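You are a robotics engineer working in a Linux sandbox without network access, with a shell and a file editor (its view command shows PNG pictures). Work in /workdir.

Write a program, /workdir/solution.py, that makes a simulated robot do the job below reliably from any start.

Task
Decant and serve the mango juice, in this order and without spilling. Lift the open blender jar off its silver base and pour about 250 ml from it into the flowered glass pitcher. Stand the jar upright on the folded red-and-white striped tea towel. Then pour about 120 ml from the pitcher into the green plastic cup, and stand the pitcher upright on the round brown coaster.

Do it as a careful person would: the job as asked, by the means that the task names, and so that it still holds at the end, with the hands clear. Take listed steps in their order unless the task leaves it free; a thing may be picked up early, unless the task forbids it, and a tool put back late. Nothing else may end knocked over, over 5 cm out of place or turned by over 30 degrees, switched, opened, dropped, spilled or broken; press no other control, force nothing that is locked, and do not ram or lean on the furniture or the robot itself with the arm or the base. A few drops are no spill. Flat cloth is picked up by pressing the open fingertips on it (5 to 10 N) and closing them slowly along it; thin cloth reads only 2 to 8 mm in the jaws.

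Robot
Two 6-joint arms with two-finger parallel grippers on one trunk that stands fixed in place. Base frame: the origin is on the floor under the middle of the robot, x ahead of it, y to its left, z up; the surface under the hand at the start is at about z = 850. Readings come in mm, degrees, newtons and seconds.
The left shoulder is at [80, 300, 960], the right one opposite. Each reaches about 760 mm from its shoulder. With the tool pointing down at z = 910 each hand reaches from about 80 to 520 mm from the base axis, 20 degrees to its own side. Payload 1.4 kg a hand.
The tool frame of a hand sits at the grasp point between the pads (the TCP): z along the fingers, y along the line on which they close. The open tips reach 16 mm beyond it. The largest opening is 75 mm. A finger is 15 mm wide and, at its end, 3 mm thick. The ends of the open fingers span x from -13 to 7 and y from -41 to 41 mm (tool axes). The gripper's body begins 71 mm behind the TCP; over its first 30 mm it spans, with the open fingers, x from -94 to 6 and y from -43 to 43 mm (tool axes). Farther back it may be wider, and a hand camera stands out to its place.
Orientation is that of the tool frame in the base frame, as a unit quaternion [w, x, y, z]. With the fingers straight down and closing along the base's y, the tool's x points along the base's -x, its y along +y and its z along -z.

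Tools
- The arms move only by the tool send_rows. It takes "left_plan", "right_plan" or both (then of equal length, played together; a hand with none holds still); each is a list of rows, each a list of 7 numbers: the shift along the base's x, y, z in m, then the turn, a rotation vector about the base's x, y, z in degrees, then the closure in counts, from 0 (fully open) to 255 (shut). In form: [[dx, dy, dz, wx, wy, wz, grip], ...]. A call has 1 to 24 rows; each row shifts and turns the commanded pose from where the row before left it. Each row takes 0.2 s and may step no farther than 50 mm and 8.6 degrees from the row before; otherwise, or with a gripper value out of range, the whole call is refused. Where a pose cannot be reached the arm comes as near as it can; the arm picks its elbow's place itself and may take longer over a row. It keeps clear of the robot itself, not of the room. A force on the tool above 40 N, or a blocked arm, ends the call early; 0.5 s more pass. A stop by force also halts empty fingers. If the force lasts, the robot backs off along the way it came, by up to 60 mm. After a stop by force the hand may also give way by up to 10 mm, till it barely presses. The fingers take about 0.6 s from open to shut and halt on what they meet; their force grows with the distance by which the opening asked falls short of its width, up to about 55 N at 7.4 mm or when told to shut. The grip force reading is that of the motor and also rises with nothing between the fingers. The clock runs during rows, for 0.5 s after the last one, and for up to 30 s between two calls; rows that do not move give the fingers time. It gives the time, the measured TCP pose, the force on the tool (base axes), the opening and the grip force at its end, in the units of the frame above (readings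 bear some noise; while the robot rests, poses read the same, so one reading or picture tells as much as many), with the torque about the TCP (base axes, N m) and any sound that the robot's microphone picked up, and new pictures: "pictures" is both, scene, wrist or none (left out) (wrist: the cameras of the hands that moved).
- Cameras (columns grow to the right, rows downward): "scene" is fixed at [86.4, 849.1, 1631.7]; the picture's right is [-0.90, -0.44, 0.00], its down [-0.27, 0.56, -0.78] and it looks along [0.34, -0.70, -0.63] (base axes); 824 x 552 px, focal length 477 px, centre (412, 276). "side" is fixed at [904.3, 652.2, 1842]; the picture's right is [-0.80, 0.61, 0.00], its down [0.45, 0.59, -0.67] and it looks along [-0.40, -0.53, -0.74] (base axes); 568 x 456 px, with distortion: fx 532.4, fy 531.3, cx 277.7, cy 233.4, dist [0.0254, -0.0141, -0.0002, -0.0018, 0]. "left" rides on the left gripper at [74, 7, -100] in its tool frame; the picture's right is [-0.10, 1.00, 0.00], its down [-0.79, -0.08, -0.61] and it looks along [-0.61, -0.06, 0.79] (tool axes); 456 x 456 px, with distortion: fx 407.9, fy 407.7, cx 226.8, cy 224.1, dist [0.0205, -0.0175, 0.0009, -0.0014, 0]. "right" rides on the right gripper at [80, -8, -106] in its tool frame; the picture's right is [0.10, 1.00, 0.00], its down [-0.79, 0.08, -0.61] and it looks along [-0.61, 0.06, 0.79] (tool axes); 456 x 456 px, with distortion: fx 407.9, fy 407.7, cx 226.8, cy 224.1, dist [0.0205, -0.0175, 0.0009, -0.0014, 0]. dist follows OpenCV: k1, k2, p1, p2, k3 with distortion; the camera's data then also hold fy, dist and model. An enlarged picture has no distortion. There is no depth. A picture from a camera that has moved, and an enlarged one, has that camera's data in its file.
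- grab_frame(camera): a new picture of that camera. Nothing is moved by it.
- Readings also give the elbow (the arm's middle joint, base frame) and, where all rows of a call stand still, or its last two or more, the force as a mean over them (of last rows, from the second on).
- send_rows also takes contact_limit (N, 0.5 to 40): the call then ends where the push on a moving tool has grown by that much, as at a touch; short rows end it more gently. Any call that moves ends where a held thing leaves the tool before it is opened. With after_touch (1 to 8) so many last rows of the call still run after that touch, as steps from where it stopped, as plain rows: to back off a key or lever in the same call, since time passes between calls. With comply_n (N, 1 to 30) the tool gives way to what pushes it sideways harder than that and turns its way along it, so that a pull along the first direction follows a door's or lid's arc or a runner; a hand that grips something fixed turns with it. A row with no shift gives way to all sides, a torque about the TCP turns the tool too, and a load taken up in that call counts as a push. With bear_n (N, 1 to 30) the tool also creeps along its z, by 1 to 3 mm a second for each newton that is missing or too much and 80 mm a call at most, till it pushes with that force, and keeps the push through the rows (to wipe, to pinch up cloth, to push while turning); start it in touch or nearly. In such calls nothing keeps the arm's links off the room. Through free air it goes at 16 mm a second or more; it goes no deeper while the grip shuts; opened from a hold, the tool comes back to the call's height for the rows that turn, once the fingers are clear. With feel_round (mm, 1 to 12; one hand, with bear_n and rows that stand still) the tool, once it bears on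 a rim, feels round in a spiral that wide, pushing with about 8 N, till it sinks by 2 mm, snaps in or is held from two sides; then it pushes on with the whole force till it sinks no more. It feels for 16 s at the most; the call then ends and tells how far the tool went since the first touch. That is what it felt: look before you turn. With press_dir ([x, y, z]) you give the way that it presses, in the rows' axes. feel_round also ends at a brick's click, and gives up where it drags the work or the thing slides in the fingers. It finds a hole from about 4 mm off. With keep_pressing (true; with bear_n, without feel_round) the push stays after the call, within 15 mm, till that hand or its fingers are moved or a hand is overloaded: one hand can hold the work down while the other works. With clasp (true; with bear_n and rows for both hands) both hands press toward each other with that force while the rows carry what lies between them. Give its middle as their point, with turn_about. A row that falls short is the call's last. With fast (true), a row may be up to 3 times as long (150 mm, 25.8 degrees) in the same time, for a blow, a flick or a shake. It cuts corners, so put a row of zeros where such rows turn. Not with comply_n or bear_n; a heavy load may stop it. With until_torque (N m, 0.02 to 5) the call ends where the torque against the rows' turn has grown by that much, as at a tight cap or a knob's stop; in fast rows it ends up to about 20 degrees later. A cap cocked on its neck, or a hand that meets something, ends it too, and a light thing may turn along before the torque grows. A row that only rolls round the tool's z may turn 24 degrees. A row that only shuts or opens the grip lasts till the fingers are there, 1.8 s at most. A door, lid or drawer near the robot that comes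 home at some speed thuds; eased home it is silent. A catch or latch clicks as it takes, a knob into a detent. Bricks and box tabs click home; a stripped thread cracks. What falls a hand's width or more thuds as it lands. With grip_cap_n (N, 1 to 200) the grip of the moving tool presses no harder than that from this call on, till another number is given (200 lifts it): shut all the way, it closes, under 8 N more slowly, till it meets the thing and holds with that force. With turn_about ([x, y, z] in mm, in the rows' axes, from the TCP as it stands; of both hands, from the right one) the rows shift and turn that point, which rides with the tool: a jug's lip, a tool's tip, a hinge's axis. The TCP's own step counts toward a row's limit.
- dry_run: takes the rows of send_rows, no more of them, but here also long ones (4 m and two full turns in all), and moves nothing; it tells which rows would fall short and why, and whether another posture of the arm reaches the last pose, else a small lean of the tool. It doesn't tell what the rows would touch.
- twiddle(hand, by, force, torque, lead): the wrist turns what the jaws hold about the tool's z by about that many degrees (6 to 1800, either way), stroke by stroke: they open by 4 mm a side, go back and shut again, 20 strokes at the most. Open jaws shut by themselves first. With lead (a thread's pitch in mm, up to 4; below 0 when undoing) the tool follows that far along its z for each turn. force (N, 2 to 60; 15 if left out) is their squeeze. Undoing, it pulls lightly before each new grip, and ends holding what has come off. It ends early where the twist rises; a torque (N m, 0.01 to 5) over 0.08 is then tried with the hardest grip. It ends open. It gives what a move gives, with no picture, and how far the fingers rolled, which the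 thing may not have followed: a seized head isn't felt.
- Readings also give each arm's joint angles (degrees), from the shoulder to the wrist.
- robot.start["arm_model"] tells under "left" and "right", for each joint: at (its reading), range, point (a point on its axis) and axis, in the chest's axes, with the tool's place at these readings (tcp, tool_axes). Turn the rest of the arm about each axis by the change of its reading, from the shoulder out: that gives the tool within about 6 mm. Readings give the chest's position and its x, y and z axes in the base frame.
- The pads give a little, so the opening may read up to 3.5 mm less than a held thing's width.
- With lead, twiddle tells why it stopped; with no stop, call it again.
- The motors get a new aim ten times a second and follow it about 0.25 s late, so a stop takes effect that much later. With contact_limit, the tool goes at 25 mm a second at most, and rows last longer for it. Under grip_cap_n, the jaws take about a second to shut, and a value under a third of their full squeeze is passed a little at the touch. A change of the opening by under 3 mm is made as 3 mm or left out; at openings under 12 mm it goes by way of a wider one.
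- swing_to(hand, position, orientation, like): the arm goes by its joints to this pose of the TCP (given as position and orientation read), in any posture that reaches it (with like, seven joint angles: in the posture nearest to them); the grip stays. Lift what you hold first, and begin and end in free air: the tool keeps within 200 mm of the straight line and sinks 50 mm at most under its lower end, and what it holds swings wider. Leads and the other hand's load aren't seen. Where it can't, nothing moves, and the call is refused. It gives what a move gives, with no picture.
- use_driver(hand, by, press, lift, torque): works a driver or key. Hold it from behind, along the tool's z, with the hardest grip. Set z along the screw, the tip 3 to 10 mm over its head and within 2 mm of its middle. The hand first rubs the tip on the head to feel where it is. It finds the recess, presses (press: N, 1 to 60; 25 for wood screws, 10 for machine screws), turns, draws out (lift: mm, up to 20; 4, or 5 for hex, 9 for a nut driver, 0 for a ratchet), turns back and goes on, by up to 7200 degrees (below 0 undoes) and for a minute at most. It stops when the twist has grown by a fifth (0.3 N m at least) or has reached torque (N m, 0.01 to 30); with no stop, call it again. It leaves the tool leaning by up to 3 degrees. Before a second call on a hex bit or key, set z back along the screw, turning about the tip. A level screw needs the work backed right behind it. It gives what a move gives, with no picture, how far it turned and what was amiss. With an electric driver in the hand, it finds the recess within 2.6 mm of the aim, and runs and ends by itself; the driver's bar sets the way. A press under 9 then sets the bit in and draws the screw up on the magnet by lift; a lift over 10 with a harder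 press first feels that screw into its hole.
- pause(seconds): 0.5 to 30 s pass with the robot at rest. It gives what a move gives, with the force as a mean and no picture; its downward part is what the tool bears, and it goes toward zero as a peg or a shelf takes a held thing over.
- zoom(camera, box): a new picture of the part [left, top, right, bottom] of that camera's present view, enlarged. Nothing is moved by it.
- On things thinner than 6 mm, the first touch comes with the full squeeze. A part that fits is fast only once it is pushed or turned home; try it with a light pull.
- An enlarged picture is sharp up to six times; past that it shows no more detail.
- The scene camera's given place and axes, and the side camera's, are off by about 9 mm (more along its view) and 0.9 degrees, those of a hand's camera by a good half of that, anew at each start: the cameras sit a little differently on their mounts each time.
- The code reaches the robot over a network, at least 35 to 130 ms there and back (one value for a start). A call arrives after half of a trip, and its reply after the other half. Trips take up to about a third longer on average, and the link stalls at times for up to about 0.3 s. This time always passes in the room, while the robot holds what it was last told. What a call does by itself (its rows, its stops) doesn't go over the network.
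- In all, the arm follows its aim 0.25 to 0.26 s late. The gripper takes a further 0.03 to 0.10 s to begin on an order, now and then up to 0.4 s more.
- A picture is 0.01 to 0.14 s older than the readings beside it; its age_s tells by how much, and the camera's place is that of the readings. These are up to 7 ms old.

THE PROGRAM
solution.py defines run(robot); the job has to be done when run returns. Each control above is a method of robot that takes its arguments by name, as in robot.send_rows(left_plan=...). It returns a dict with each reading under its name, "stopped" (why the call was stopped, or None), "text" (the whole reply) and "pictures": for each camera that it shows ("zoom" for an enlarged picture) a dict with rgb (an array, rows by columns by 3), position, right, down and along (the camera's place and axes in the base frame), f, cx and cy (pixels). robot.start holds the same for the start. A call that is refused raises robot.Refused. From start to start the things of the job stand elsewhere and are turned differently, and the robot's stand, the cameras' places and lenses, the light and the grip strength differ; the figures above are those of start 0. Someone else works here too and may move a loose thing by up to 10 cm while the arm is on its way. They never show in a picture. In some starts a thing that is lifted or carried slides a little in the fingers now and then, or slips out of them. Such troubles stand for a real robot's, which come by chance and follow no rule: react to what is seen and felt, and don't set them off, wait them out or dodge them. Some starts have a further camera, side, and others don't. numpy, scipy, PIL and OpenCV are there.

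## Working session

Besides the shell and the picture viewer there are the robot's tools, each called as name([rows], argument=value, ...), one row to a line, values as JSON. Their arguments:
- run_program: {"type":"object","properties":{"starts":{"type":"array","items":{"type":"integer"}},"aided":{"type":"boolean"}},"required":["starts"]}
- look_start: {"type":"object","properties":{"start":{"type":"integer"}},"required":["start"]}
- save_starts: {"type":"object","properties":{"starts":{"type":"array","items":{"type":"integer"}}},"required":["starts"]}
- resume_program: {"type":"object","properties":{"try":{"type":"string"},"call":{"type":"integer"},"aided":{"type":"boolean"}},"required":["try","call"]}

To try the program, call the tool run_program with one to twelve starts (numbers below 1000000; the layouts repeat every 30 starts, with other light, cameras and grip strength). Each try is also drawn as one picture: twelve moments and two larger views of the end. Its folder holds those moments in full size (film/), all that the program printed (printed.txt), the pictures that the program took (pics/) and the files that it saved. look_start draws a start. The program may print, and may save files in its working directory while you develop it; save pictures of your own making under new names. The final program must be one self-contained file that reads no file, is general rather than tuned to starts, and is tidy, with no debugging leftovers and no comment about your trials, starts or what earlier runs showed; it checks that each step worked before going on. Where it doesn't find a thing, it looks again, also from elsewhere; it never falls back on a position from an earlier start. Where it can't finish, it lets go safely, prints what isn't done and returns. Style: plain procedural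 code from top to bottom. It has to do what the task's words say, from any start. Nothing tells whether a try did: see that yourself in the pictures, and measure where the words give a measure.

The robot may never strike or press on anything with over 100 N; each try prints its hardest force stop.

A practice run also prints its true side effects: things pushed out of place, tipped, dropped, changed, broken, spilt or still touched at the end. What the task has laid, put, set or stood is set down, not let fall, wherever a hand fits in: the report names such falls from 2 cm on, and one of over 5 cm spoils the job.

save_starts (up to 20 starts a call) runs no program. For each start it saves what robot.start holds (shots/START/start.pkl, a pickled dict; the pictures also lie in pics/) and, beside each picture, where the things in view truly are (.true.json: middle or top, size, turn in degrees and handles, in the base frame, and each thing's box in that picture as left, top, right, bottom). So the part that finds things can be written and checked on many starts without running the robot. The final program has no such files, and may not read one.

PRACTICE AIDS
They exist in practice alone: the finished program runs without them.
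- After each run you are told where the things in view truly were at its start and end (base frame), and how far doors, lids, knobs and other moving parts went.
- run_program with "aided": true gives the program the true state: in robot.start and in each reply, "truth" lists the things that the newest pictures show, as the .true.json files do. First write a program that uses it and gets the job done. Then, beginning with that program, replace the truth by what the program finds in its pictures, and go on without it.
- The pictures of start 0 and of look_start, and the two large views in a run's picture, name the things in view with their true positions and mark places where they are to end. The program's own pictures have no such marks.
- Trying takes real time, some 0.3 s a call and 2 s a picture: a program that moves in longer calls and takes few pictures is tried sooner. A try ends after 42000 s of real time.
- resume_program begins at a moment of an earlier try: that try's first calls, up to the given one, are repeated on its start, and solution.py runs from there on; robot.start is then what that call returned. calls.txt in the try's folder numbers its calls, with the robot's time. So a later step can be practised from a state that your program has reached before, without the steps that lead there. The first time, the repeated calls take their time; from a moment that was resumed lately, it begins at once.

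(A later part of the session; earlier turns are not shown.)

```bash
cd /workdir && wc -l src/*.py dev/*.py && cat mk2.sh && cat src/a_geo.py src/b_shapes.py
```

```text
   208 src/a_geo.py
   129 src/b_shapes.py
   131 src/c_know.py
   121 src/d_move.py
   280 src/e_plan.py
   122 src/f_view.py
   487 src/g_see.py
    52 src/g_tell.py
   568 src/h_task.py
    28 dev/armerr.py
    15 dev/armerr2.py
     4 dev/base.py
    42 dev/calib.py
    18 dev/col.py
    93 dev/dbg.py
    24 dev/ds.py
    24 dev/e1.py
    34 dev/e2.py
    20 dev/e3.py
    26 dev/e4.py
    30 dev/e5.py
    28 dev/e6.py
    30 dev/e7.py
     7 dev/ed.py
   223 dev/exp_head.py
    16 dev/f2.py
    59 dev/fake.py
    21 dev/fing.py
    18 dev/fing2.py
    45 dev/fingfit.py
    39 dev/fit.py
    25 dev/fitall.py
    22 dev/fric.py
    16 dev/inhand.py
     8 dev/jl.py
    65 dev/kin.py
     4 dev/lay.py
     8 dev/levs.py
    14 dev/lg.py
   119 dev/mot.py
    10 dev/mv.py
    14 dev/pulses.py
    18 dev/reach1.py
    15 dev/reach2.py
    35 dev/replay.py
    28 dev/resume.py
    38 dev/rp.py
    19 dev/rp_show.py
    55 dev/shape.py
    16 dev/show.py
    21 dev/side.py
     1 dev/st.py
    13 dev/stiff.py
    31 dev/stub.py
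     8 dev/stub2.py
    19 dev/t_edge.py
    19 dev/t_geo.py
    26 dev/t_plan.py
    34 dev/t_survey.py
    12 dev/t_sw2.py
    16 dev/t_swing.py
    20 dev/t_towel.py
    42 dev/track.py
    13 dev/truth.py
    25 dev/vis.py
    29 dev/x_grip.py
    29 dev/x_tmp.py
  3829 total
#!/bin/bash
# mk2.sh [extra dev files]: development build with logging
cd /workdir; cat src/[a-h]_*.py "$@" dev/dbg.py > solution.py
"""Decant juice from the blender jar into the pitcher, then serve a cup of it.

Lengths are in mm, angles in degrees, forces in N and volumes in ml.  Poses are 4 x 4
matrices; most functions take whole arrays of them.  A thing's frame has its origin under
the middle of its foot, z along its axis and x toward its handle.
"""
import cv2
import numpy as np
from scipy.spatial import cKDTree
from scipy.spatial.transform import Rotation

JAR_POUR = 250.0
CUP_POUR = 120.0
COUNTER = 850.0
HANDS = {"left": 1.0, "right": -1.0}
OTHER = {"left": "right", "right": "left"}
UP = np.array([0.0, 0.0, 1.0])

S = {}      # what the program knows and has commanded; filled by run()


class GiveUp(Exception):
    """A step cannot be done safely."""


class Stopped(GiveUp):
    """An arm has met something."""


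class Slipped(GiveUp):
    """A vessel has left the jaws."""


# ---------------------------------------------------------------- poses

def shift(x=0.0, y=0.0, z=0.0):
    xyz = np.stack(np.broadcast_arrays(x, y, z), -1)
    T = np.tile(np.eye(4), xyz.shape[:-1] + (1, 1))
    T[..., :3, 3] = xyz
    return T


def turn(axis, angle):
    a = np.radians(angle)
    i, j = ("xyz".index(axis) + 1) % 3, ("xyz".index(axis) + 2) % 3
    T = np.tile(np.eye(4), np.shape(a) + (1, 1))
    T[..., i, i] = T[..., j, j] = np.cos(a)
    T[..., j, i], T[..., i, j] = np.sin(a), -np.sin(a)
    return T


def inv(T):
    return np.linalg.inv(T)


def place(T):
    return T[..., :3, 3]


def carry(T, points):
    """Points (n, 3) of the frame T, in the outer frame."""
    return np.asarray(points, float) @ np.swapaxes(T[..., :3, :3], -1, -2) + T[..., None, :3, 3]


def nudge(T, d):
    """T shifted by d[:3] and turned about its own origin by the rotation vector d[3:]."""
    d = np.asarray(d, float)
    R = Rotation.from_rotvec(np.radians(d[..., 3:]).reshape(-1, 3)).as_matrix()
    out = shift(*np.moveaxis(place(T) + d[..., :3], -1, 0))
    out[..., :3, :3] = R.reshape(d.shape[:-1] + (3, 3)) @ T[..., :3, :3]
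    return out


def between(A, B):
    """The d for which nudge(A, d) is B."""
    R = B[..., :3, :3] @ np.swapaxes(A[..., :3, :3], -1, -2)
    w = Rotation.from_matrix(R.reshape(-1, 3, 3)).as_rotvec().reshape(R.shape[:-1])
    return np.concatenate([place(B) - place(A), np.degrees(w)], -1)


def blend(A, B, n=12):
    return nudge(A, np.linspace(0, 1, n)[:, None] * between(A, B))


def size(v):
    return np.linalg.norm(v, axis=-1)


def unit(v):
    return v / np.maximum(size(v), 1e-9)[..., None]


def yaw_of(T):
    return np.degrees(np.arctan2(T[..., 1, 0], T[..., 0, 0]))


def tilt_of(T):
    return np.degrees(np.arccos(np.clip(T[..., 2, 2], -1, 1)))


def upright(point, yaw):
    return shift(*np.moveaxis(np.asarray(point, float), -1, 0)) @ turn("z", yaw)


def ring(r, z, n=12):
    a = np.arange(n) * 2 * np.pi / n
    return np.stack([r * np.cos(a), r * np.sin(a), np.full(n, float(z))], -1)


def together(*balls):
    """Several sets of balls (centres, radii) as one."""
    return tuple(np.concatenate(part) for part in zip(*balls))


def grid(*values):
    return [v.ravel() for v in np.meshgrid(*values, indexing="ij")]


def pointing(yaw, pitch):
    """The tool with its fingers toward yaw and pitch below level, its camera underneath."""
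    return turn("z", yaw) @ turn("y", 90.0 + np.asarray(pitch))


# ---------------------------------------------------------------- the arms

ARM_ROOT = np.array([60.0, 300.0, 960.0])
SHOULDER, UPPER_ARM, FOREARM, WRIST = 20.0, 264.0, 252.3, 74.0
WRIST_IN_TOOL = np.array([-43.7, 0.0, -166.4])
ELBOW_STRAIGHT = 13.76
JOINT_LOW = np.array([-148, -88, -90, -88, 2, -118.0])
JOINT_HIGH = np.array([173, 118, 175, 88, 178, 118.0])
STIFFNESS = np.radians([80, 80, 80, 10, 10, 10.0]) * 1000      # N mm per degree
FRICTION = np.array([0.12, 0.4, 0.5, 0.42, 0.3, 0.3])          # degrees of lag
FRICTION_PER_SAG = np.array([0, 0.09, 0.07, 0.025, 0.025, 0.015])
NO_LOAD = np.zeros(4)       # a load is (weight * its place in the tool frame, weight)

# Balls (x, y, z, radius) round the hand in the tool frame: fingers, body, wrist and camera.
HAND_BALLS = np.array([
    [-5, 0, -4, 30], [-18, 30, -52, 36], [-18, -30, -52, 36], [-22, 0, -86, 46],
    [-66, 0, -86, 46], [-44, 0, -128, 38], [-44, 0, -166, 44], [12, 0, -130, 14],
    [45, 0, -120, 14], [78, 0, -110, 22.0]])


def joints_for(hand, T):
    """Joint angles for a tool pose; beyond reach, the elbow's angle falls under straight."""
    s = HANDS[hand]
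    x, y, z = T[..., :3, 0], T[..., :3, 1], T[..., :3, 2]
    d = carry(T, WRIST_IN_TOOL[None])[..., 0, :] - ARM_ROOT * [1, s, 1]
    swing = np.arctan2(d[..., 1], d[..., 0])
    out = np.stack([np.cos(swing), np.sin(swing), 0 * swing], -1)
    pitch = np.arctan2((z * out).sum(-1), z[..., 2])
    pitch = np.where(pitch < -1.0, pitch + 2 * np.pi, pitch)
    r = np.hypot(d[..., 0], d[..., 1]) - SHOULDER - WRIST * np.sin(pitch)
    h = d[..., 2] - WRIST * np.cos(pitch)
    c = (r * r + h * h - UPPER_ARM ** 2 - FOREARM ** 2) / (2 * UPPER_ARM * FOREARM)
    elbow = np.arccos(np.clip(c, -1, 1)) - np.maximum(c - 1, 0)
    q2 = np.arctan2(r, h) - np.arctan2(FOREARM * np.sin(elbow), UPPER_ARM + FOREARM * np.cos(elbow))
    q3 = elbow + np.radians(ELBOW_STRAIGHT)
    q5 = np.pi / 2 + s * np.arcsin(np.clip((z * np.cross(UP, out)).sum(-1), -1, 1))
    under = out * np.cos(pitch)[..., None] - UP * np.sin(pitch)[..., None]
    q6 = s * np.arctan2((under * y).sum(-1), (under * x).sum(-1))
    return np.degrees(np.stack([-s * swing, q2, q3, pitch - q2 - q3, q5, q6], -1))


def arm_frames(hand, q):
    """The frames of the six joints and of the tool."""
    s = HANDS[hand]
    root = shift(*(ARM_ROOT * [1, s, 1])) @ turn("z", -s * q[..., 0])
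    shoulder = root @ shift(SHOULDER) @ turn("y", q[..., 1])
    elbow = shoulder @ shift(z=UPPER_ARM) @ turn("y", q[..., 2] - ELBOW_STRAIGHT)
    pitch = elbow @ shift(z=FOREARM) @ turn("y", q[..., 3] + ELBOW_STRAIGHT)
    yaw = pitch @ shift(z=WRIST) @ turn("x", -s * (q[..., 4] - 90))
    roll = yaw @ turn("z", -s * q[..., 5])
    return root, shoulder, elbow, pitch, yaw, roll, roll @ shift(*-WRIST_IN_TOOL)


def tool_at(hand, q):
    return arm_frames(hand, q)[-1]


def sag(hand, q, load):
    """How far each joint must be commanded beyond its aim to bear a load."""
    s = HANDS[hand]
    *frames, tool = arm_frames(hand, q)
    moment = (tool[..., :3, :] @ load[..., None])[..., 0]
    torques = [sign * (F[..., :3, axis] * np.cross(moment - load[..., 3:] * place(F), UP)).sum(-1)
               for F, axis, sign in zip(frames, (2, 1, 1, 1, 0, 2), (-s, 1, 1, 1, -s, -s))]
    return np.stack(torques, -1) / STIFFNESS


def joint_room(hand, q, load=NO_LOAD):
    """Degrees left to the joint limits with this load, or the reach left in steps of 1.5 mm."""
    q = q - S["pose"][hand]
    both = np.stack([q, q + sag(hand, q, load)]) if load[3] else q[None]
    bend = q[..., 2] - ELBOW_STRAIGHT
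    reach = np.where(bend > 0, bend ** 2 / 51, bend / 0.44)
    return np.minimum(np.minimum(both - JOINT_LOW, JOINT_HIGH - both).min((0, -1)), reach / 1.5)


def arm_balls(hand, q):
    """Centres and radii of balls that cover the hand and the arm."""
    _, shoulder, elbow, pitch, _, _, tool = arm_frames(hand, q)
    along = np.array([0.25, 0.5, 0.75, 1.0])[:, None] * UP
    centres = [carry(tool, HAND_BALLS[:, :3]), carry(pitch, [[0, 0, 37], [-58, 0, 68]]),
               carry(elbow, along * FOREARM), carry(shoulder, along * UPPER_ARM)]
    return np.concatenate(centres, -2), np.r_[HAND_BALLS[:, 3], 42, 42, 46, 36, 34, 42, 42, 42, 42, 50]


# ---------------------------------------------------------------- the things

# Upright cones (x, bottom z, top z, bottom radius, top radius) that cover each thing.
BULK = {
    "jar": [(0, 0, 232, 53, 64), (82, 55, 232, 16, 16), (104, 55, 232, 15, 15)],
    "pitcher": [(0, 0, 165, 70, 42), (0, 165, 216, 42, 49), (-48, 195, 216, 8, 12),
                (66, 180, 207, 14, 14), (91, 100, 200, 11, 11)],
    "cup": [(0, 0, 100, 29, 38)],
    "glass": [(0, 0, 125, 35, 35)],
    "blender": [(0, 0, 112, 110, 110), (0, 112, 165, 98, 62)],
    "towel": [(0, 0, 17, 100, 100)],
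    "coaster": [(0, 0, 6, 50, 50)],
}
HEIGHT = {name: max(cone[2] for cone in cones) for name, cones in BULK.items()}
# Balls (z, radius) that stand for a thing where it hides another.
SCREEN = {
    "jar": [(35, 54), (85, 56), (135, 56), (185, 58)],
    "pitcher": [(35, 66), (95, 55), (160, 42)],
    "cup": [(28, 30), (50, 31), (72, 33)],
    "blender": [(50, 85), (90, 85), (115, 75)],
}
FLAT = ("towel", "coaster")
JAR_SEAT = 150.0        # the jar's foot above the foot of the blender

# The inside of each vessel as (radius, z), the tip of its spout, and its weight and centre.
INSIDE = {
    "jar": [(50, 33), (52, 74), (56, 167), (59.5, 232)],
    "pitcher": [(56, 5), (62, 10), (64, 18), (64.5, 28), (63, 40), (53, 92), (43.5, 137), (39.3, 167),
                (40, 187), (45, 205), (48, 214)],
    "cup": [(26, 3), (35, 100)],
}
LIP = {"jar": np.array([-66.0, 0, 232]), "pitcher": np.array([-59.0, 0, 216])}
EMPTY = {"jar": (6.7, [12, 0, 78]), "pitcher": (8.2, [8, 0, 95])}
JUICE_WEIGHT = 0.0103

# Where the lip is held while tilting: (tilt, distance back from the mouth, height over it).
POUR_PATH = {
    "jar": np.array([(0, 110, 170), (30, 70, 145), (50, 30, 98), (60, 10, 70), (70, 4, 48),
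                     (80, 4, 33), (95, 4, 26)]),
    "pitcher": np.array([(0, 60, 260), (30, 50, 235), (50, 30, 180), (70, 8, 92), (80, 4, 48),
                         (88, 4, 32), (105, 4, 30)]),
}


def skin(name):
    """Points on the outside of a thing."""
    rings = [ring(r0 + (r1 - r0) * t, z0 + (z1 - z0) * t, 10 if r0 > 20 else 2) + [x, 0, 0]
             for x, z0, z1, r0, r1 in BULK[name] for t in np.linspace(0, 1, 2 + (z1 - z0) // 80)]
    return np.concatenate(rings)


def inner_radius(name, z):
    r, zs = np.array(INSIDE[name], float).T
    return np.interp(z, zs, r, left=0)


def volume_under(name, level):
    z = np.linspace(INSIDE[name][0][1], max(level, INSIDE[name][0][1]), 60)
    return np.pi * np.mean(inner_radius(name, z) ** 2) * (z[-1] - z[0]) / 1000


def level_of(name, volume):
    z = np.linspace(INSIDE[name][0][1], HEIGHT[name], 60)
    return np.interp(volume, [volume_under(name, level) for level in z], z)


def cells(name, tilt):
    """Millilitre by millilitre, the inside of a tilted vessel from its lowest place up."""
    x, z = grid(np.arange(-69, 70, 2.0), np.arange(1, HEIGHT[name], 2.0))
    ml = 2 * np.sqrt(np.maximum(inner_radius(name, z) ** 2 - x * x, 0)) * 4 / 1000
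    height = x * np.sin(np.radians(tilt)) + z * np.cos(np.radians(tilt))
    order = np.argsort(np.where(ml > 0, height, np.inf))[:np.count_nonzero(ml)]
    return np.stack([x, 0 * x, z], -1)[order], height[order], ml[order]


def kept_at(name, tilt):
    """What a vessel can still hold at this tilt."""
    _, height, ml = cells(name, tilt)
    r, z = np.array(INSIDE[name][1:], float).T
    brink = (z * np.cos(np.radians(tilt)) - r * np.sin(np.radians(tilt)))[z > 150].max()
    return ml[height < brink].sum()


def tilt_keeping(name, volume):
    tilts = np.arange(100, 30, -2.0)
    return np.interp(volume, [kept_at(name, t) for t in tilts], tilts)


def load_of(name, grasp, tilt=0.0):
    """The load on a tool that holds the vessel at the pose grasp of the vessel's frame."""
    weight, centre = EMPTY[name]
    points, _, ml = cells(name, tilt)
    juice = JUICE_WEIGHT * ml * (np.cumsum(ml) <= S["juice"][name])
    return inv(grasp) @ np.r_[weight * np.array(centre) + juice @ points, weight + juice.sum()]


def handle_grasps(name):
    """Tool poses across the handle, from either side: the jaws close toward the vessel."""
    if name == "jar":
        side, pitch, z = grid([-90, 90], [-20, -15, -11, -8, -4, 0, 5], [108, 134])
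        return shift(101 + 0.04 * z, 0, z) @ turn("y", 2.3) @ pointing(side, pitch) @ shift(z=8)
    side, pitch = grid([-90, 90], [0, 5, 10, 15, 20])
    z = np.interp(pitch, [0, 10, 20], [126, 120, 108])      # the finger stays under the handle's arch
    return shift(85 + 0.06 * z, 0, z) @ turn("y", 3) @ pointing(side, pitch) @ shift(z=18)


def rim_grasps():
    """Tool poses that pinch the pitcher's rim lengthwise, away from its spout and handle."""
    spot, side, pitch = grid([-130, -110, -90, -70, -50, 50, 70, 90, 110, 130], [-1, 1], [20, 30, 40])
    lean = turn("z", spot) @ shift(40, 8 * side, 204) @ turn("y", 10)
    return lean @ pointing(90 * side, pitch)


def pouring(name, mouth, yaw, tilt):
    """The pose of a vessel at this tilt on its way to pour into the given mouth."""
    tilts, back, height = POUR_PATH[name].T
    lip = shift(np.interp(tilt, tilts, back), 0, np.interp(tilt, tilts, height))
    return upright(mouth, yaw) @ lip @ turn("y", -np.asarray(tilt)) @ shift(*-LIP[name])


def top_of(name):
    return place(located(name)) + HEIGHT[name] * UP


def foot_height(name):
    """The height of a vessel's lowest point."""
    return carry(located(name), ring(55, 0))[:, 2].min()
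```

```bash
cd /workdir && cat src/c_know.py src/d_move.py
```

```text
# ---------------------------------------------------------------- what is known, and how well
#
# One Kalman filter holds the poses of the things and of the cameras, and the offsets of the
# joints from their readings.  A hand's camera and a held vessel hang on that hand.

OFFSET_SPREAD = np.array([0.8, 1.5, 1.7, 2.5, 1.5, 2.4])


def spread(mm, degrees):
    """The covariance of a pose with these standard deviations."""
    return np.diag(np.r_[np.broadcast_to(mm, 3), np.broadcast_to(degrees, 3)] ** 2.0)


def standing_spread(mm, yaw):
    return spread([mm, mm, 0.5], [0.15, 0.15, yaw])


def grip_spread(name, mm, degrees):
    """The covariance of a held vessel that shifts and turns about the grasp point."""
    T = S["pose"][name]
    A = between(T, nudge(np.eye(4), 0.01 * np.eye(6)) @ T).T / 0.01
    return A @ spread(mm, degrees) @ A.T


def block(name):
    k = 6 * S["order"].index(name)
    return slice(k, k + 6)


def believe(name, value, cov, parent=None):
    """Start a pose, or an arm's offsets, afresh."""
    if name not in S["order"]:
        S["order"].append(name)
        S["cov"] = np.pad(S["cov"], (0, 6))
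    S["pose"][name], S["parent"][name] = value, parent
    S["cov"][block(name)] = S["cov"][:, block(name)] = 0
    doubt(name, cov)


def doubt(name, cov):
    S["cov"][block(name), block(name)] += cov


def posture(hand):
    """The true angles of an arm's joints."""
    return S["read"][hand] + S["pose"][hand]


def located(name, dx=None):
    """The pose of a tool, camera or thing, optionally for a change dx of the filter's state."""
    if name is None:
        return np.eye(4)
    d = np.zeros(6) if dx is None else dx[..., block(name)]
    if name in HANDS:
        return tool_at(name, posture(name) + d)
    return located(S["parent"][name], dx) @ nudge(S["pose"][name], d)


def seen_from(frame, name):
    """A pose in another frame, and its derivative by the filter's state."""
    dx = np.eye(len(S["cov"])) * 0.01
    T = inv(located(frame)) @ located(name)
    return T, between(T, inv(located(frame, dx)) @ located(name, dx)).T / 0.01


def hang(name, parent):
    """Let a thing move with a hand from now on, or with none."""
    T, H = seen_from(parent, name)
    F = np.eye(len(S["cov"]))
    F[block(name)] = H
    S["cov"], S["pose"][name], S["parent"][name] = F @ S["cov"] @ F.T, T, parent


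def correct(H, residual, noise):
    """Take in the measurement H dx = residual, which has the covariance noise."""
    P = S["cov"]
    gain = np.linalg.solve(H @ P @ H.T + noise, H @ P).T
    P = P - gain @ H @ P
    S["cov"], dx = (P + P.T) / 2, gain @ residual
    for name in S["order"]:
        if name in HANDS:
            S["pose"][name] = S["pose"][name] + dx[block(name)]
            S[name]["aim"] = S[name]["aim"] + dx[block(name)]
        else:
            S["pose"][name] = nudge(S["pose"][name], dx[block(name)])


def camera_pose(picture):
    T = shift(*picture["position"])
    axes = np.array([picture["right"], picture["down"], picture["along"]], float).T
    T[:3, :3] = Rotation.from_matrix(axes).as_matrix()
    return T


def reading(reply, hand):
    w, x, y, z = reply[hand + "_orientation"]
    T = shift(*reply[hand + "_position"])
    T[:3, :3] = Rotation.from_quat([x, y, z, w]).as_matrix()
    return T


def take_readings(reply):
    """Follow the arms' readings; play in the joints and in the grip adds doubt as they move."""
    read = {hand: np.delete(reply[hand + "_joint angles"], 2) for hand in HANDS}
    for hand in HANDS:
        moved = np.minimum(np.abs(read[hand] - S["read"][hand]).max() / 15, 1)
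        doubt(hand, np.diag((0.12 * OFFSET_SPREAD) ** 2) * moved)
        if S[hand]["holds"]:
            doubt(S[hand]["holds"], grip_spread(S[hand]["holds"], 0.8, 0.6) * moved)
        S[hand].update(width=reply[hand + "_gripper_width"], squeeze=reply[hand + "_grip_force"])
    S["read"] = read


def begin(robot):
    start = robot.start
    S.clear()
    S.update(robot=robot, random=np.random.default_rng(1), pose={}, parent={}, order=[], cov=np.zeros((0, 0)),
             found=[], lens={}, done=0, clutter=UNSURVEYED, juice={"jar": 325.0, "pitcher": 0.0, "cup": 0.0},
             read={hand: np.delete(start[hand + "_joint angles"], 2) for hand in HANDS})
    for hand in HANDS:
        S[hand] = dict(aim=S["read"][hand], command=reading(start, hand), trim=np.zeros(6), lag=np.zeros(6),
                       load=NO_LOAD, holds=None, gripped=0.0, opening=75.0, width=75.0, options={})
        believe(hand, np.zeros(6), np.diag(OFFSET_SPREAD ** 2))
    for camera, picture in start["pictures"].items():
        S["lens"][camera] = dict(picture, size=np.array(picture["rgb"].shape[1::-1]), white=white_of(picture["rgb"]))
        if camera in HANDS:
            believe(camera + " camera", inv(reading(start, camera)) @ camera_pose(picture), spread(4.5, 0.35), camera)
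        else:
            believe(camera + " camera", camera_pose(picture), spread(8.0, 0.7))


# ---------------------------------------------------------------- moving a soft arm

def rows_for(hand, postures, loads):
    """Rows that command the postures, each beyond its aim by the sag and the friction."""
    arm, rows = S[hand], []
    grip = int(round(255 * (1 - arm["opening"] / 75)))
    for q, load in zip(postures, loads):
        arm["lag"] = np.clip(arm["lag"] + 8 * (q - arm["aim"]), -1, 1)
        bend = sag(hand, q, load)
        lead = (FRICTION + FRICTION_PER_SAG * np.abs(bend)) * arm["lag"]
        command = tool_at(hand, np.clip(q - S["pose"][hand] + bend + lead + arm["trim"], JOINT_LOW, JOINT_HIGH))
        step = between(arm["command"], command)
        parts = int(max(size(step[:3]) / 49, size(step[3:]) / 8.5)) + 1
        rows += [[*map(float, step / parts * [0.001, 0.001, 0.001, 1, 1, 1]), grip]] * parts
        arm.update(aim=q, load=load, command=command)
    return rows


def play(hand, postures, loads):
    """Command the postures; gives why the arm stopped, if it did."""
    arm, rows = S[hand], rows_for(hand, postures, loads)
    for k in range(0, len(rows), 24):
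        reply = S["robot"].send_rows(**{hand + "_plan": rows[k:k + 24]}, **arm["options"])
        arm["options"] = {}
        take_readings(reply)
        if reply["stopped"]:
            arm.update(aim=posture(hand), command=reading(reply, hand))
            return reply["stopped"]
    return None


def bear_again(hand, postures):
    """A stop among these postures has taken away the lead for the sag: give it back bit by bit."""
    arm, load = S[hand], S[hand]["load"]
    q = postures[np.argmin(size(postures - posture(hand) - sag(hand, posture(hand), load)))]
    for _ in range(3):
        relax(hand)
        arm.update(aim=q, command=tool_at(hand, q - S["pose"][hand]))
        if not any(play(hand, [q] * 3, [share * load] * 3) for share in (0.25, 0.5, 0.75, 1)):
            break
    relax(hand)
    rows_for(hand, [arm["aim"]], [load])


def send(hand, postures, loads):
    """Command the postures, and check that the arm went on and that it still holds its vessel."""
    arm = S[hand]
    stopped = play(hand, postures, loads)
    if arm["holds"] and not stopped and arm["squeeze"] < 10:        # the jaws have given way: shut them again
        stopped = play(hand, [arm["aim"]] * 4, [arm["load"]] * 4)
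    if arm["holds"] and arm["width"] < 0.4 * arm["gripped"]:
        raise Slipped(f"the {arm['holds']} slipped out of the {hand} hand")
    if stopped:
        if arm["holds"]:
            bear_again(hand, postures)
        raise Stopped(f"the {hand} arm was {stopped}")


def follow(hand, path, pace=1.0, load=None, rows=2):
    """Ease along a path of postures, while the load changes to the given one."""
    arm = S[hand]
    path = np.vstack([arm["aim"], path])
    tools = tool_at(hand, path)
    steps = between(tools[:-1], tools[1:])
    lengths = [size(steps[:, :3]) / 22, size(steps[:, 3:]) / 4, abs(np.diff(path, axis=0)).max(-1) / 5]
    way = np.r_[0, np.cumsum(np.max(lengths, 0) / pace + 1e-6)]
    calls = int(way[-1] / 22) + 1
    rows = max(int(way[-1] / calls) + 2, rows)
    t = np.linspace(0, 1, rows + 1)[1:]
    first, last = arm["load"], arm["load"] if load is None else load
    for k in range(calls):
        share = (k + t - 0.4 * np.sin(2 * np.pi * t) / (2 * np.pi)) / calls
        postures = np.stack([np.interp(share * way[-1], way, joint) for joint in path.T], -1)
        send(hand, postures, first + share[:, None] * (last - first))


def aimed(hand):
    return tool_at(hand, S[hand]["aim"])


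def slide(hand, tools, **how):
    """Move the tool through the given poses on straight lines."""
    corners = np.concatenate([aimed(hand)[None], tools.reshape(-1, 4, 4)])
    line = np.concatenate([blend(A, B, 7)[1:] for A, B in zip(corners, corners[1:])])
    follow(hand, joints_for(hand, line), **how)


def go(hand, path):
    follow(hand, path, 0.9 if S[hand]["holds"] else 1.4)


def travel(hand, T):
    """Take the tool to the pose T, round whatever is in the way."""
    go(hand, route(hand, joints_for(hand, T)))


def settle(hand, mm=1.5):
    """Trim the command until the arm is where it aims."""
    arm = S[hand]
    for _ in range(3):
        off = between(located(hand), aimed(hand))
        if size(off[:3]) < mm and size(off[3:]) < 0.4 * mm:
            return
        arm["trim"] = np.clip(arm["trim"] + 0.7 * (arm["aim"] - posture(hand)), -6, 6)
        follow(hand, arm["aim"])


def relax(hand):
    """Aim at where the arm is, so that it pushes no more than its load needs."""
    S[hand].update(aim=posture(hand), trim=np.zeros(6), lag=np.zeros(6))


def set_jaws(hand, opening):
    S[hand]["opening"] = opening
    follow(hand, S[hand]["aim"], rows=5)


def wait(seconds):
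    take_readings(S["robot"].pause(seconds=seconds))
```

```bash
cd /workdir && cat src/e_plan.py src/f_view.py
```

```text
# ---------------------------------------------------------------- room to move

ROOMY = 9.0         # room is counted in degrees to a joint limit, or in units of 2.5 mm of gap
TIGHT = 1.5
FIRST_LIFT = 22.0
CARRY_HEIGHT = COUNTER + 150
# From which x on unknown things may stand how high: before the survey, and after it.
UNSURVEYED = ([230, 330, 600, 680], [0, 225, 225, 390])
SURVEYED = ([510, 580], [0, 125])


def cones_of(poses):
    """The cones (x, y, z0, z1, r0, r1) that cover the given standing things."""
    rows = [[*carry(T, [[x, 0, 0]])[0, :2], T[2, 3] + z0, T[2, 3] + z1, r0, r1]
            for name, T in poses.items() for x, z0, z1, r0, r1 in BULK[name.split()[0]]]
    return np.array(rows).reshape(-1, 6)


def standing(*without):
    """The poses of all known things that no hand holds."""
    return {name: located(name) for name in S["found"]
            if name not in without and not S["parent"][name]}


def gap(points, radii, poses):
    """The least distance from balls (..., n, 3) to the given standing things."""
    least = np.full(points.shape[:-2], 500.0)
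    for x, y, z0, z1, r0, r1 in cones_of(poses):
        z = points[..., 2]
        side = np.hypot(points[..., 0] - x, points[..., 1] - y) - np.interp(z, [z0, z1], [r0, r1])
        end = np.maximum(z - z1, z0 - z)
        d = np.hypot(np.maximum(side, 0), np.maximum(end, 0)) + np.minimum(np.maximum(side, end), 0)
        least = np.minimum(least, (d - radii).min(-1))
    return least


def ball_gap(points, radii, centres, others):
    d = (points ** 2).sum(-1)[..., None] + (centres ** 2).sum(-1) - 2 * points @ centres.T
    return ((np.sqrt(np.maximum(d, 0)) - others).min(-1) - radii).min(-1)


def moving_balls(hand, q, name=None, grasp=None):
    """Balls round an arm in the postures q, and round what it holds."""
    centres, radii = arm_balls(hand, q)
    if name is None:
        return centres, radii
    points = carry(tool_at(hand, q) @ inv(grasp), skin(name))
    return np.concatenate([centres, points], -2), np.r_[radii, np.full(points.shape[-2], 3.0)]


def holding(hand):
    """What a hand holds and the tool's pose in that thing's frame, or two times None."""
    name = S[hand]["holds"]
    return (name, inv(S["pose"][name])) if name else (None, None)


def room(hand, q, poses, name=None, grasp=None, load=NO_LOAD, avoid=None):
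    """The room of an arm in the postures q among standing things and the balls to avoid."""
    centres, radii = moving_balls(hand, q, name, grasp)
    arm = len(arm_balls(hand, np.zeros(6))[1])
    clear = np.minimum(gap(centres, radii, poses), (centres[..., :arm, 2] - radii[:arm]).min(-1) - COUNTER)
    if avoid is not None:
        clear = np.minimum(clear, ball_gap(centres, radii, *avoid) - 10)
    return np.minimum(joint_room(hand, q, load), clear / 2.5)


def headroom(hand, q):
    """The room of an arm over the height up to which things may stand that are not known."""
    centres, radii = arm_balls(hand, q)
    reach, heights = S["clutter"]
    return (centres[..., 2] - radii - COUNTER - np.interp(centres[..., 0] + radii, reach, heights)).min(-1) / 2.5


def other_arm(hand):
    other = OTHER[hand]
    return moving_balls(other, S[other]["aim"], *holding(other))


def shortfall(free, enough):
    """How much room each path lacks at its worst; near its ends it needs no more than it has there."""
    t = np.linspace(0, 1, free.shape[1])
    wanted = np.minimum(enough, np.minimum(free[0, 0] + 20 * t, free[0, -1] + 20 * (1 - t)))
    return np.maximum(wanted - free, 0).max(-1)


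def way_off_blender(hand):
    """Postures that raise the held jar over the blender's collar and draw it toward the arm."""
    rise = max(top_of("blender")[2] + 6 - foot_height("jar"), 0) * UP
    inward = 60 * unit((ARM_ROOT * [1, HANDS[hand], 1] - place(located(hand))) * [1, 1, 0])
    corners = np.array([0 * UP, rise, rise + 0.2 * inward + 6 * UP, rise + inward + 24 * UP])
    return joints_for(hand, shift(*along(corners)[0].T) @ aimed(hand))


def route(hand, goal):
    """Postures that lead round all obstacles to the posture goal; a held vessel stays upright."""
    name, grasp = holding(hand)
    first = way_off_blender(hand) if name == "jar" and on_blender() else S[hand]["aim"][None]
    start, rng = first[-1], S["random"]
    tall, flat = standing(*FLAT), {thing: T for thing, T in standing().items() if thing in FLAT}
    t = np.linspace(0, 1, 37)
    bumps = np.stack([np.interp(t, [0, 1 / 3, 2 / 3], [0, 1, 0]), np.interp(t, [1 / 3, 2 / 3, 1], [0, 1, 0])], -1)
    for width, count in ((0, 1), (0.5, 60), (1, 150), (1.8, 300)):
        detours = bumps @ (rng.normal(size=(count, 2, 6)) * 0.6 + rng.normal(size=(count, 1, 6))) * width
        if name:
            A, B = tool_at(hand, np.stack([start, goal])) @ inv(grasp)
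            vessel = nudge(A, t[:, None] * between(A, B) + detours * [50, 50, 40, 0, 0, 12])
            q = joints_for(hand, vessel @ grasp)
        else:
            q = start + t[:, None] * (goal - start) + detours * [16, 18, 18, 20, 16, 10]
        lack = np.max([shortfall(room(hand, q, tall, name, grasp, S[hand]["load"], other_arm(hand)), ROOMY),
                       shortfall(gap(*moving_balls(hand, q, name, grasp), flat) / 2.5, ROOMY / 2),
                       shortfall(headroom(hand, q), 0)], 0)
        if name:
            lowest = min(A[2, 3], B[2, 3], CARRY_HEIGHT) - 5
            lack = np.maximum(lack, (lowest - vessel[..., 2, 3].min(-1)) / 2.5)
        best = np.argmin(size(np.diff(q, axis=1)).sum(-1) + 100 * lack)
        if lack[best] < 1 + 2 * width:
            return np.vstack([first[:-1], q[best]])
    raise GiveUp(f"no free way for the {hand} arm")


# ---------------------------------------------------------------- choosing grasps and poses

YAWS = np.arange(-180, 180, 7.5)


def by_rim(grasp):
    return bool(grasp[2, 3] > 190)


def way_in(grasp):
    """Tool poses that lead to a grasp: from behind a handle, or from above the rim."""
    share = np.linspace(1, 0, 5)
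    if by_rim(grasp):
        return shift(z=45 * share) @ grasp
    back = -62 * unit(grasp[:3, 2] * [1, 1, 0])
    return shift(back[0] * share, back[1] * share, 14 * share) @ grasp


def way_out(grasp):
    """The way back from a grasp; the fingers dip, which lifts the camera off the counter."""
    dip = max(np.degrees(np.arcsin(grasp[2, 2])) + 8, 0)
    return way_in(grasp)[::-1] @ turn("y", np.linspace(0, dip, 5))


def pick_room(hand, name, poses, grasp, around, lift):
    """The room for taking a vessel that stands at any of the poses."""
    free = room(hand, joints_for(hand, poses[..., None, :, :] @ way_in(grasp)[::2]), around).min(-1)
    raised = shift(z=np.array([0, lift])) @ poses[..., None, :, :] @ grasp
    loaded = joint_room(hand, joints_for(hand, raised), load_of(name, grasp)).min(-1)
    return np.minimum(free, loaded)


def eased(held, planned, share):
    """A grasp that makes up for a share of a slide by letting the vessel lean on its foot's edge."""
    lean = between(held, planned)[3:5]
    return nudge(np.eye(4), np.multiply.outer(share, np.r_[0, 0, size(lean), lean, 0])) @ held


def pour_tools(name, mouth, yaw, tilts, held, planned):
    """The tool's poses for pouring; the nearer upright, the more the vessel may lean."""
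    return pouring(name, mouth, yaw, tilts) @ eased(held, planned, np.clip(1 - tilts / 55, 0, 1))


def pour_room(hand, name, grasp, planned, mouth, around):
    """For each of YAWS, the room for tilting a vessel over a mouth."""
    tilts = np.array([0, 25, 50, 65, 75, 85, POUR_PATH[name][-1, 0]])
    q = joints_for(hand, pour_tools(name, mouth, YAWS[:, None], tilts, grasp, planned))
    free = joint_room(hand, q).min(-1)
    near = free > 0
    free[near] = room(hand, q[near], around, name, grasp, load_of(name, grasp, 30)).min(-1)
    return free


def stand_room(hand, name, grasp, spot, around, yaws=YAWS):
    """For each of the yaws, the room for standing a vessel on a spot and drawing the hand off."""
    down = upright(spot, yaws)
    q = joints_for(hand, shift(z=np.array([0, 60, CARRY_HEIGHT - spot[2]])) @ down[:, None] @ grasp)
    free = room(hand, q, around, name, grasp).min(-1)
    free = np.minimum(free, joint_room(hand, q, load_of(name, grasp)).min(-1) + 10)
    return np.minimum(free, room(hand, joints_for(hand, down @ way_out(grasp)[-1]), around)) + 1


def best_yaw(free, near, yaws=YAWS):
    """The yaw with enough room that is the least turn away from the yaw near."""
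    turned = np.abs((yaws - near + 180) % 360 - 180)
    k = np.argmax(np.minimum(free, 2 * ROOMY) - turned / 30)
    if free[k] < -2:
        raise GiveUp("the place is out of reach or too crowded")
    return yaws[k]


def on_blender():
    return size(place(located("jar") - located("blender"))[:2]) < 50


def lift_of(name):
    return FIRST_LIFT if name == "jar" and on_blender() else CARRY_HEIGHT - COUNTER


def around_later(name):
    """The things that will stand round a vessel when its turn comes."""
    around = standing(name, *FLAT)
    if name == "pitcher" and on_blender():
        around["jar"] = upright(top_of("towel"), 90)
    return around


def serving_options(name, into, onto):
    """Each (hand, grasp, room for the pour and for standing the vessel down afterwards)."""
    around, options = around_later(name), []
    for hand in HANDS:
        for grasp in handle_grasps(name):
            free = stand_room(hand, name, grasp, top_of(onto), around).max()
            if free > 0 and into:
                free = min(free, pour_room(hand, name, grasp, grasp, top_of(into), around).max())
            options.append((hand, grasp, free))
    return options


def grasp_rooms(name, poses, options, ignore=()):
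    """The room of each option (first axis) for a vessel that stands at each of the poses."""
    around = {k: T for k, T in around_later(name).items() if k not in ignore}
    return np.array([np.minimum(free, pick_room(hand, name, poses, grasp, around, lift_of(name)))
                     if free > 0 else np.full(poses.shape[:-2], free - 50.0)
                     for hand, grasp, free in options])


def liking(options):
    """Better is a nearly level grasp that turns the spout toward the other hand's camera."""
    return np.array([-4 * abs(grasp[2, 2] + 0.1) - 3 * (grasp[1, 2] * HANDS[hand] > 0)
                     for hand, grasp, _ in options])


def choose_grasp(name, options, ignore=()):
    """The hand and the handle grasp with the most room, and that room."""
    free = grasp_rooms(name, located(name), options, ignore)
    k = np.argmax(np.minimum(free, 1.6 * ROOMY) + liking(options))
    return options[k][0], options[k][1], free[k]


def choose_shift(options, keep_clear):
    """How to move the pitcher by its rim: its handle within easy reach, clear of some balls."""
    now = located("pitcher")
    dx, dy, dyaw = grid([0, -40, -80, -120], [-60, 0, 60], np.arange(-105, 106, 15))
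    moves = np.stack([dx, dy, 0 * dx, 0 * dx, 0 * dx, dyaw], -1)
    ways = nudge(now, moves[:, None] * np.linspace(0, 1, 6)[:, None])
    around = standing("pitcher")
    clear = gap(carry(ways, skin("pitcher")), 0.0, around)
    clear = np.minimum(clear[:, -1], clear[:, 1:].min(-1) + 10) / 2.5
    on_counter = ways[:, -1, 0, 3] > min(place(located(k))[0] for k in ("cup", "coaster")) + 40
    gain = (np.minimum(grasp_rooms("pitcher", ways[:, -1], options), ROOMY) + liking(options)[:, None]).max(0)
    if keep_clear is not None:
        beside = gap(carry(inv(ways[:, -1]), keep_clear[0]), keep_clear[1], {"pitcher": np.eye(4)})
        gain = np.minimum(gain, beside / 2.5)
    gain = np.where(on_counter | (dx == 0), gain, -99) - np.hypot(dx, dy) / 80 - np.abs(dyaw) / 60
    best = (-np.inf,)
    for hand in HANDS:
        for grasp in rim_grasps():
            start = pick_room(hand, "pitcher", now, grasp, around, 20)
            if start < TIGHT:
                continue
            q = joints_for(hand, shift(z=15) @ ways @ grasp)
            free = room(hand, q, around, load=load_of("pitcher", grasp)).min(-1)
            free = np.minimum(np.minimum(free, start), clear)
            score = gain + 2 * np.minimum(free - 0.7 * ROOMY, 0) - 12 * grasp[2, 2]
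            score[free < TIGHT] = -np.inf
            if score.max() > best[0]:
                best = (score.max(), hand, grasp, ways[np.argmax(score), -1])
    if len(best) == 1:
        raise GiveUp("the pitcher is out of reach")
    return best[1:]


def swept(hand, tools, name=None, grasp=None):
    """The balls that an arm passes through in the given tool poses."""
    centres, radii = moving_balls(hand, joints_for(hand, tools), name, grasp)
    return centres.reshape(-1, 3), np.tile(radii, len(tools))


# ---------------------------------------------------------------- pictures and viewpoints

# The inner and the outer edge of a finger as its camera sees them, y counted outward from the pad.
FINGER_EDGES = (np.array([(-1.8, 0.3, 17.7), (-15.5, 0.1, 3), (-33.8, 1.2, -18.1), (-52, 2.4, -38)]),
                np.array([(6.1, 2, 19.8), (6.2, 7.2, -10.7), (7.4, 24.2, -54.9)]))
PALM = np.array([[8, -70, -62], [8, 70, -62], [8, 70, -95], [8, -70, -95]])


def finger_edges(side, width):
    return [(edge + [0, width / 2, 0]) * [1, side, 1] for edge in FINGER_EDGES]


def project(view, points):
    """Pixels of points given in the camera's frame."""
    return points[..., :2] / np.maximum(points[..., 2:], 1) * view["f"] + [view["cx"], view["cy"]]


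def own_fingers(view, hand, width):
    """A mask of where a hand hides the view of its own camera."""
    mask = np.zeros(view["size"][::-1], np.uint8)
    parts = [PALM]
    for side in (1, -1):
        inner, outer = finger_edges(side, width)
        parts.append(np.vstack([inner, inner[-1] - [30, 0, 36], outer[-1] - [0, 0, 25], outer[::-1]]))
    for part in parts:
        cv2.fillPoly(mask, [project(view, carry(inv(S["pose"][hand + " camera"]), part)).astype(np.int32)], 1)
    return mask


def screen_of(name, T):
    z, radii = np.array(SCREEN[name], float).T
    return carry(T, z[:, None] * UP), radii


def blockers(*without):
    """Balls round the arms and the things that may hide something from a camera."""
    arms = [arm_balls(hand, posture(hand)) for hand in HANDS if hand not in without]
    things = [screen_of(name, located(name)) for name in S["found"] if name in SCREEN and name not in without]
    return together((np.zeros((0, 3)), []), *arms, *things)


def hidden(eye, points, balls):
    """Which points (n, 3) lie behind a ball as seen from each eye (..., 3)."""
    rays, offsets = points - eye[..., None, :], balls[0] - eye[..., None, :]
    along = unit(rays) @ np.swapaxes(offsets, -1, -2)
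    aside = (offsets ** 2).sum(-1)[..., None, :] - along ** 2
    return ((aside < balls[1] ** 2) & (along > 0) & (along < size(rays)[..., None] - balls[1] / 2)).any(-1)


def in_sight(camera, poses, points, balls):
    """Which points a camera would see from each of the poses."""
    lens = S["lens"][camera]
    local = carry(inv(poses), points)
    pixels = project(lens, local).astype(int)
    seen = (local[..., 2] > 50) & (pixels > 12).all(-1) & (pixels < lens["size"] - 12).all(-1)
    if camera in HANDS:
        pixels = np.clip(pixels, 0, lens["size"] - 1)
        seen &= own_fingers(lens, camera, 75)[pixels[..., 1], pixels[..., 0]] == 0
    return seen & ~hidden(place(poses), points, balls)


def viewpoints(hand, points, elevation, distance, balls, avoid):
    """The best few tool poses from which a hand's camera sees the points past the balls."""
    rng, root = S["random"], ARM_ROOT * [1, HANDS[hand], 1]
    trials = rng.uniform([0, -520, -40, -125, -20, -18], [600, 520, 560, 125, 12, 18], (24000, 6))
    for step in (30, 15, 8):
        eyes = root + trials[:, :3]
        ray = points.mean(0) - eyes
        rise = np.degrees(np.arcsin(-unit(ray)[:, 2]))
        cameras = (upright(eyes, np.degrees(np.arctan2(ray[:, 1], ray[:, 0]))) @ turn("y", 90 + rise)
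                   @ turn("z", 90 + trials[:, 3]) @ turn("x", trials[:, 4]) @ turn("y", trials[:, 5]))
        tools = cameras @ inv(S["pose"][hand + " camera"])
        q = joints_for(hand, tools)
        score = -abs(rise - elevation) / 40 - 0.8 * np.log(size(ray) / distance) ** 2
        score -= size(q - S[hand]["aim"]) / 1500 + size(trials[:, 4:] + [6, 0]) / 150
        wrist = carry(tools, WRIST_IN_TOOL[None])[:, 0] - root
        free = (joint_room(hand, q) > 5) & (headroom(hand, q) > 0) & (size(wrist[:, :2]) > 130) & (wrist[:, 0] > 0)
        keep = np.zeros(0, int)
        for part in np.array_split(np.flatnonzero(free)[np.argsort(-score[free])], 1 + free.sum() // 75):
            if len(keep) < 500:
                keep = np.r_[keep, part[room(hand, q[part], standing(), avoid=(avoid[0], avoid[1] + 20)) > 5]]
        keep = keep[np.argsort(-score[keep] - 2.5 * in_sight(hand, cameras[keep], points, balls).mean(-1))][:40]
        kept = trials[keep]
        trials = np.repeat(kept, 30, 0) + rng.normal(size=(30 * len(kept), 6)) * step * [1, 1, 1, 0.6, 0.15, 0.15]
        trials = np.vstack([kept, trials])
    return tools[keep[::7]]


def snap(camera, points=None, margin=30.0):
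    """A picture from a camera, enlarged round the given points; None if they are out of view."""
    lens = S["lens"][camera]
    low, high = np.zeros(2), lens["size"]
    if points is not None:
        local = carry(inv(located(camera + " camera")), points)
        pixels = project(lens, local)
        pad = margin * lens["f"] / max(local[:, 2].mean(), 50)
        low, high = np.clip([pixels.min(0) - pad, pixels.max(0) + pad], 0, lens["size"])
        if (high - low).min() < 25:
            return None
    reply = S["robot"].zoom(camera=camera, box=[int(v) for v in (*low, *high)])
    view = reply["pictures"]["zoom"]
    doubt(camera + " camera", spread(0.2, 0.015) * (camera not in HANDS))
    return dict(view, camera=camera, size=np.array(view["rgb"].shape[1::-1]), read=S["read"], old=False,
                widths={hand: S[hand]["width"] for hand in HANDS})


def outline_of(*names):
    return np.concatenate([carry(located(name), skin(name)) for name in names])


def fixed_cameras():
    return [camera for camera in S["lens"] if camera not in HANDS]


def pictures(cameras, *names, margin=100.0):
    """Pictures of the things from those of the cameras that have some of them in sight."""
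    points = outline_of(*names)
    views = [snap(camera, points, margin) for camera in cameras
             if in_sight(camera, located(camera + " camera"), points, blockers(camera, *names)).mean() > 0.04]
    return [view for view in views if view]
```

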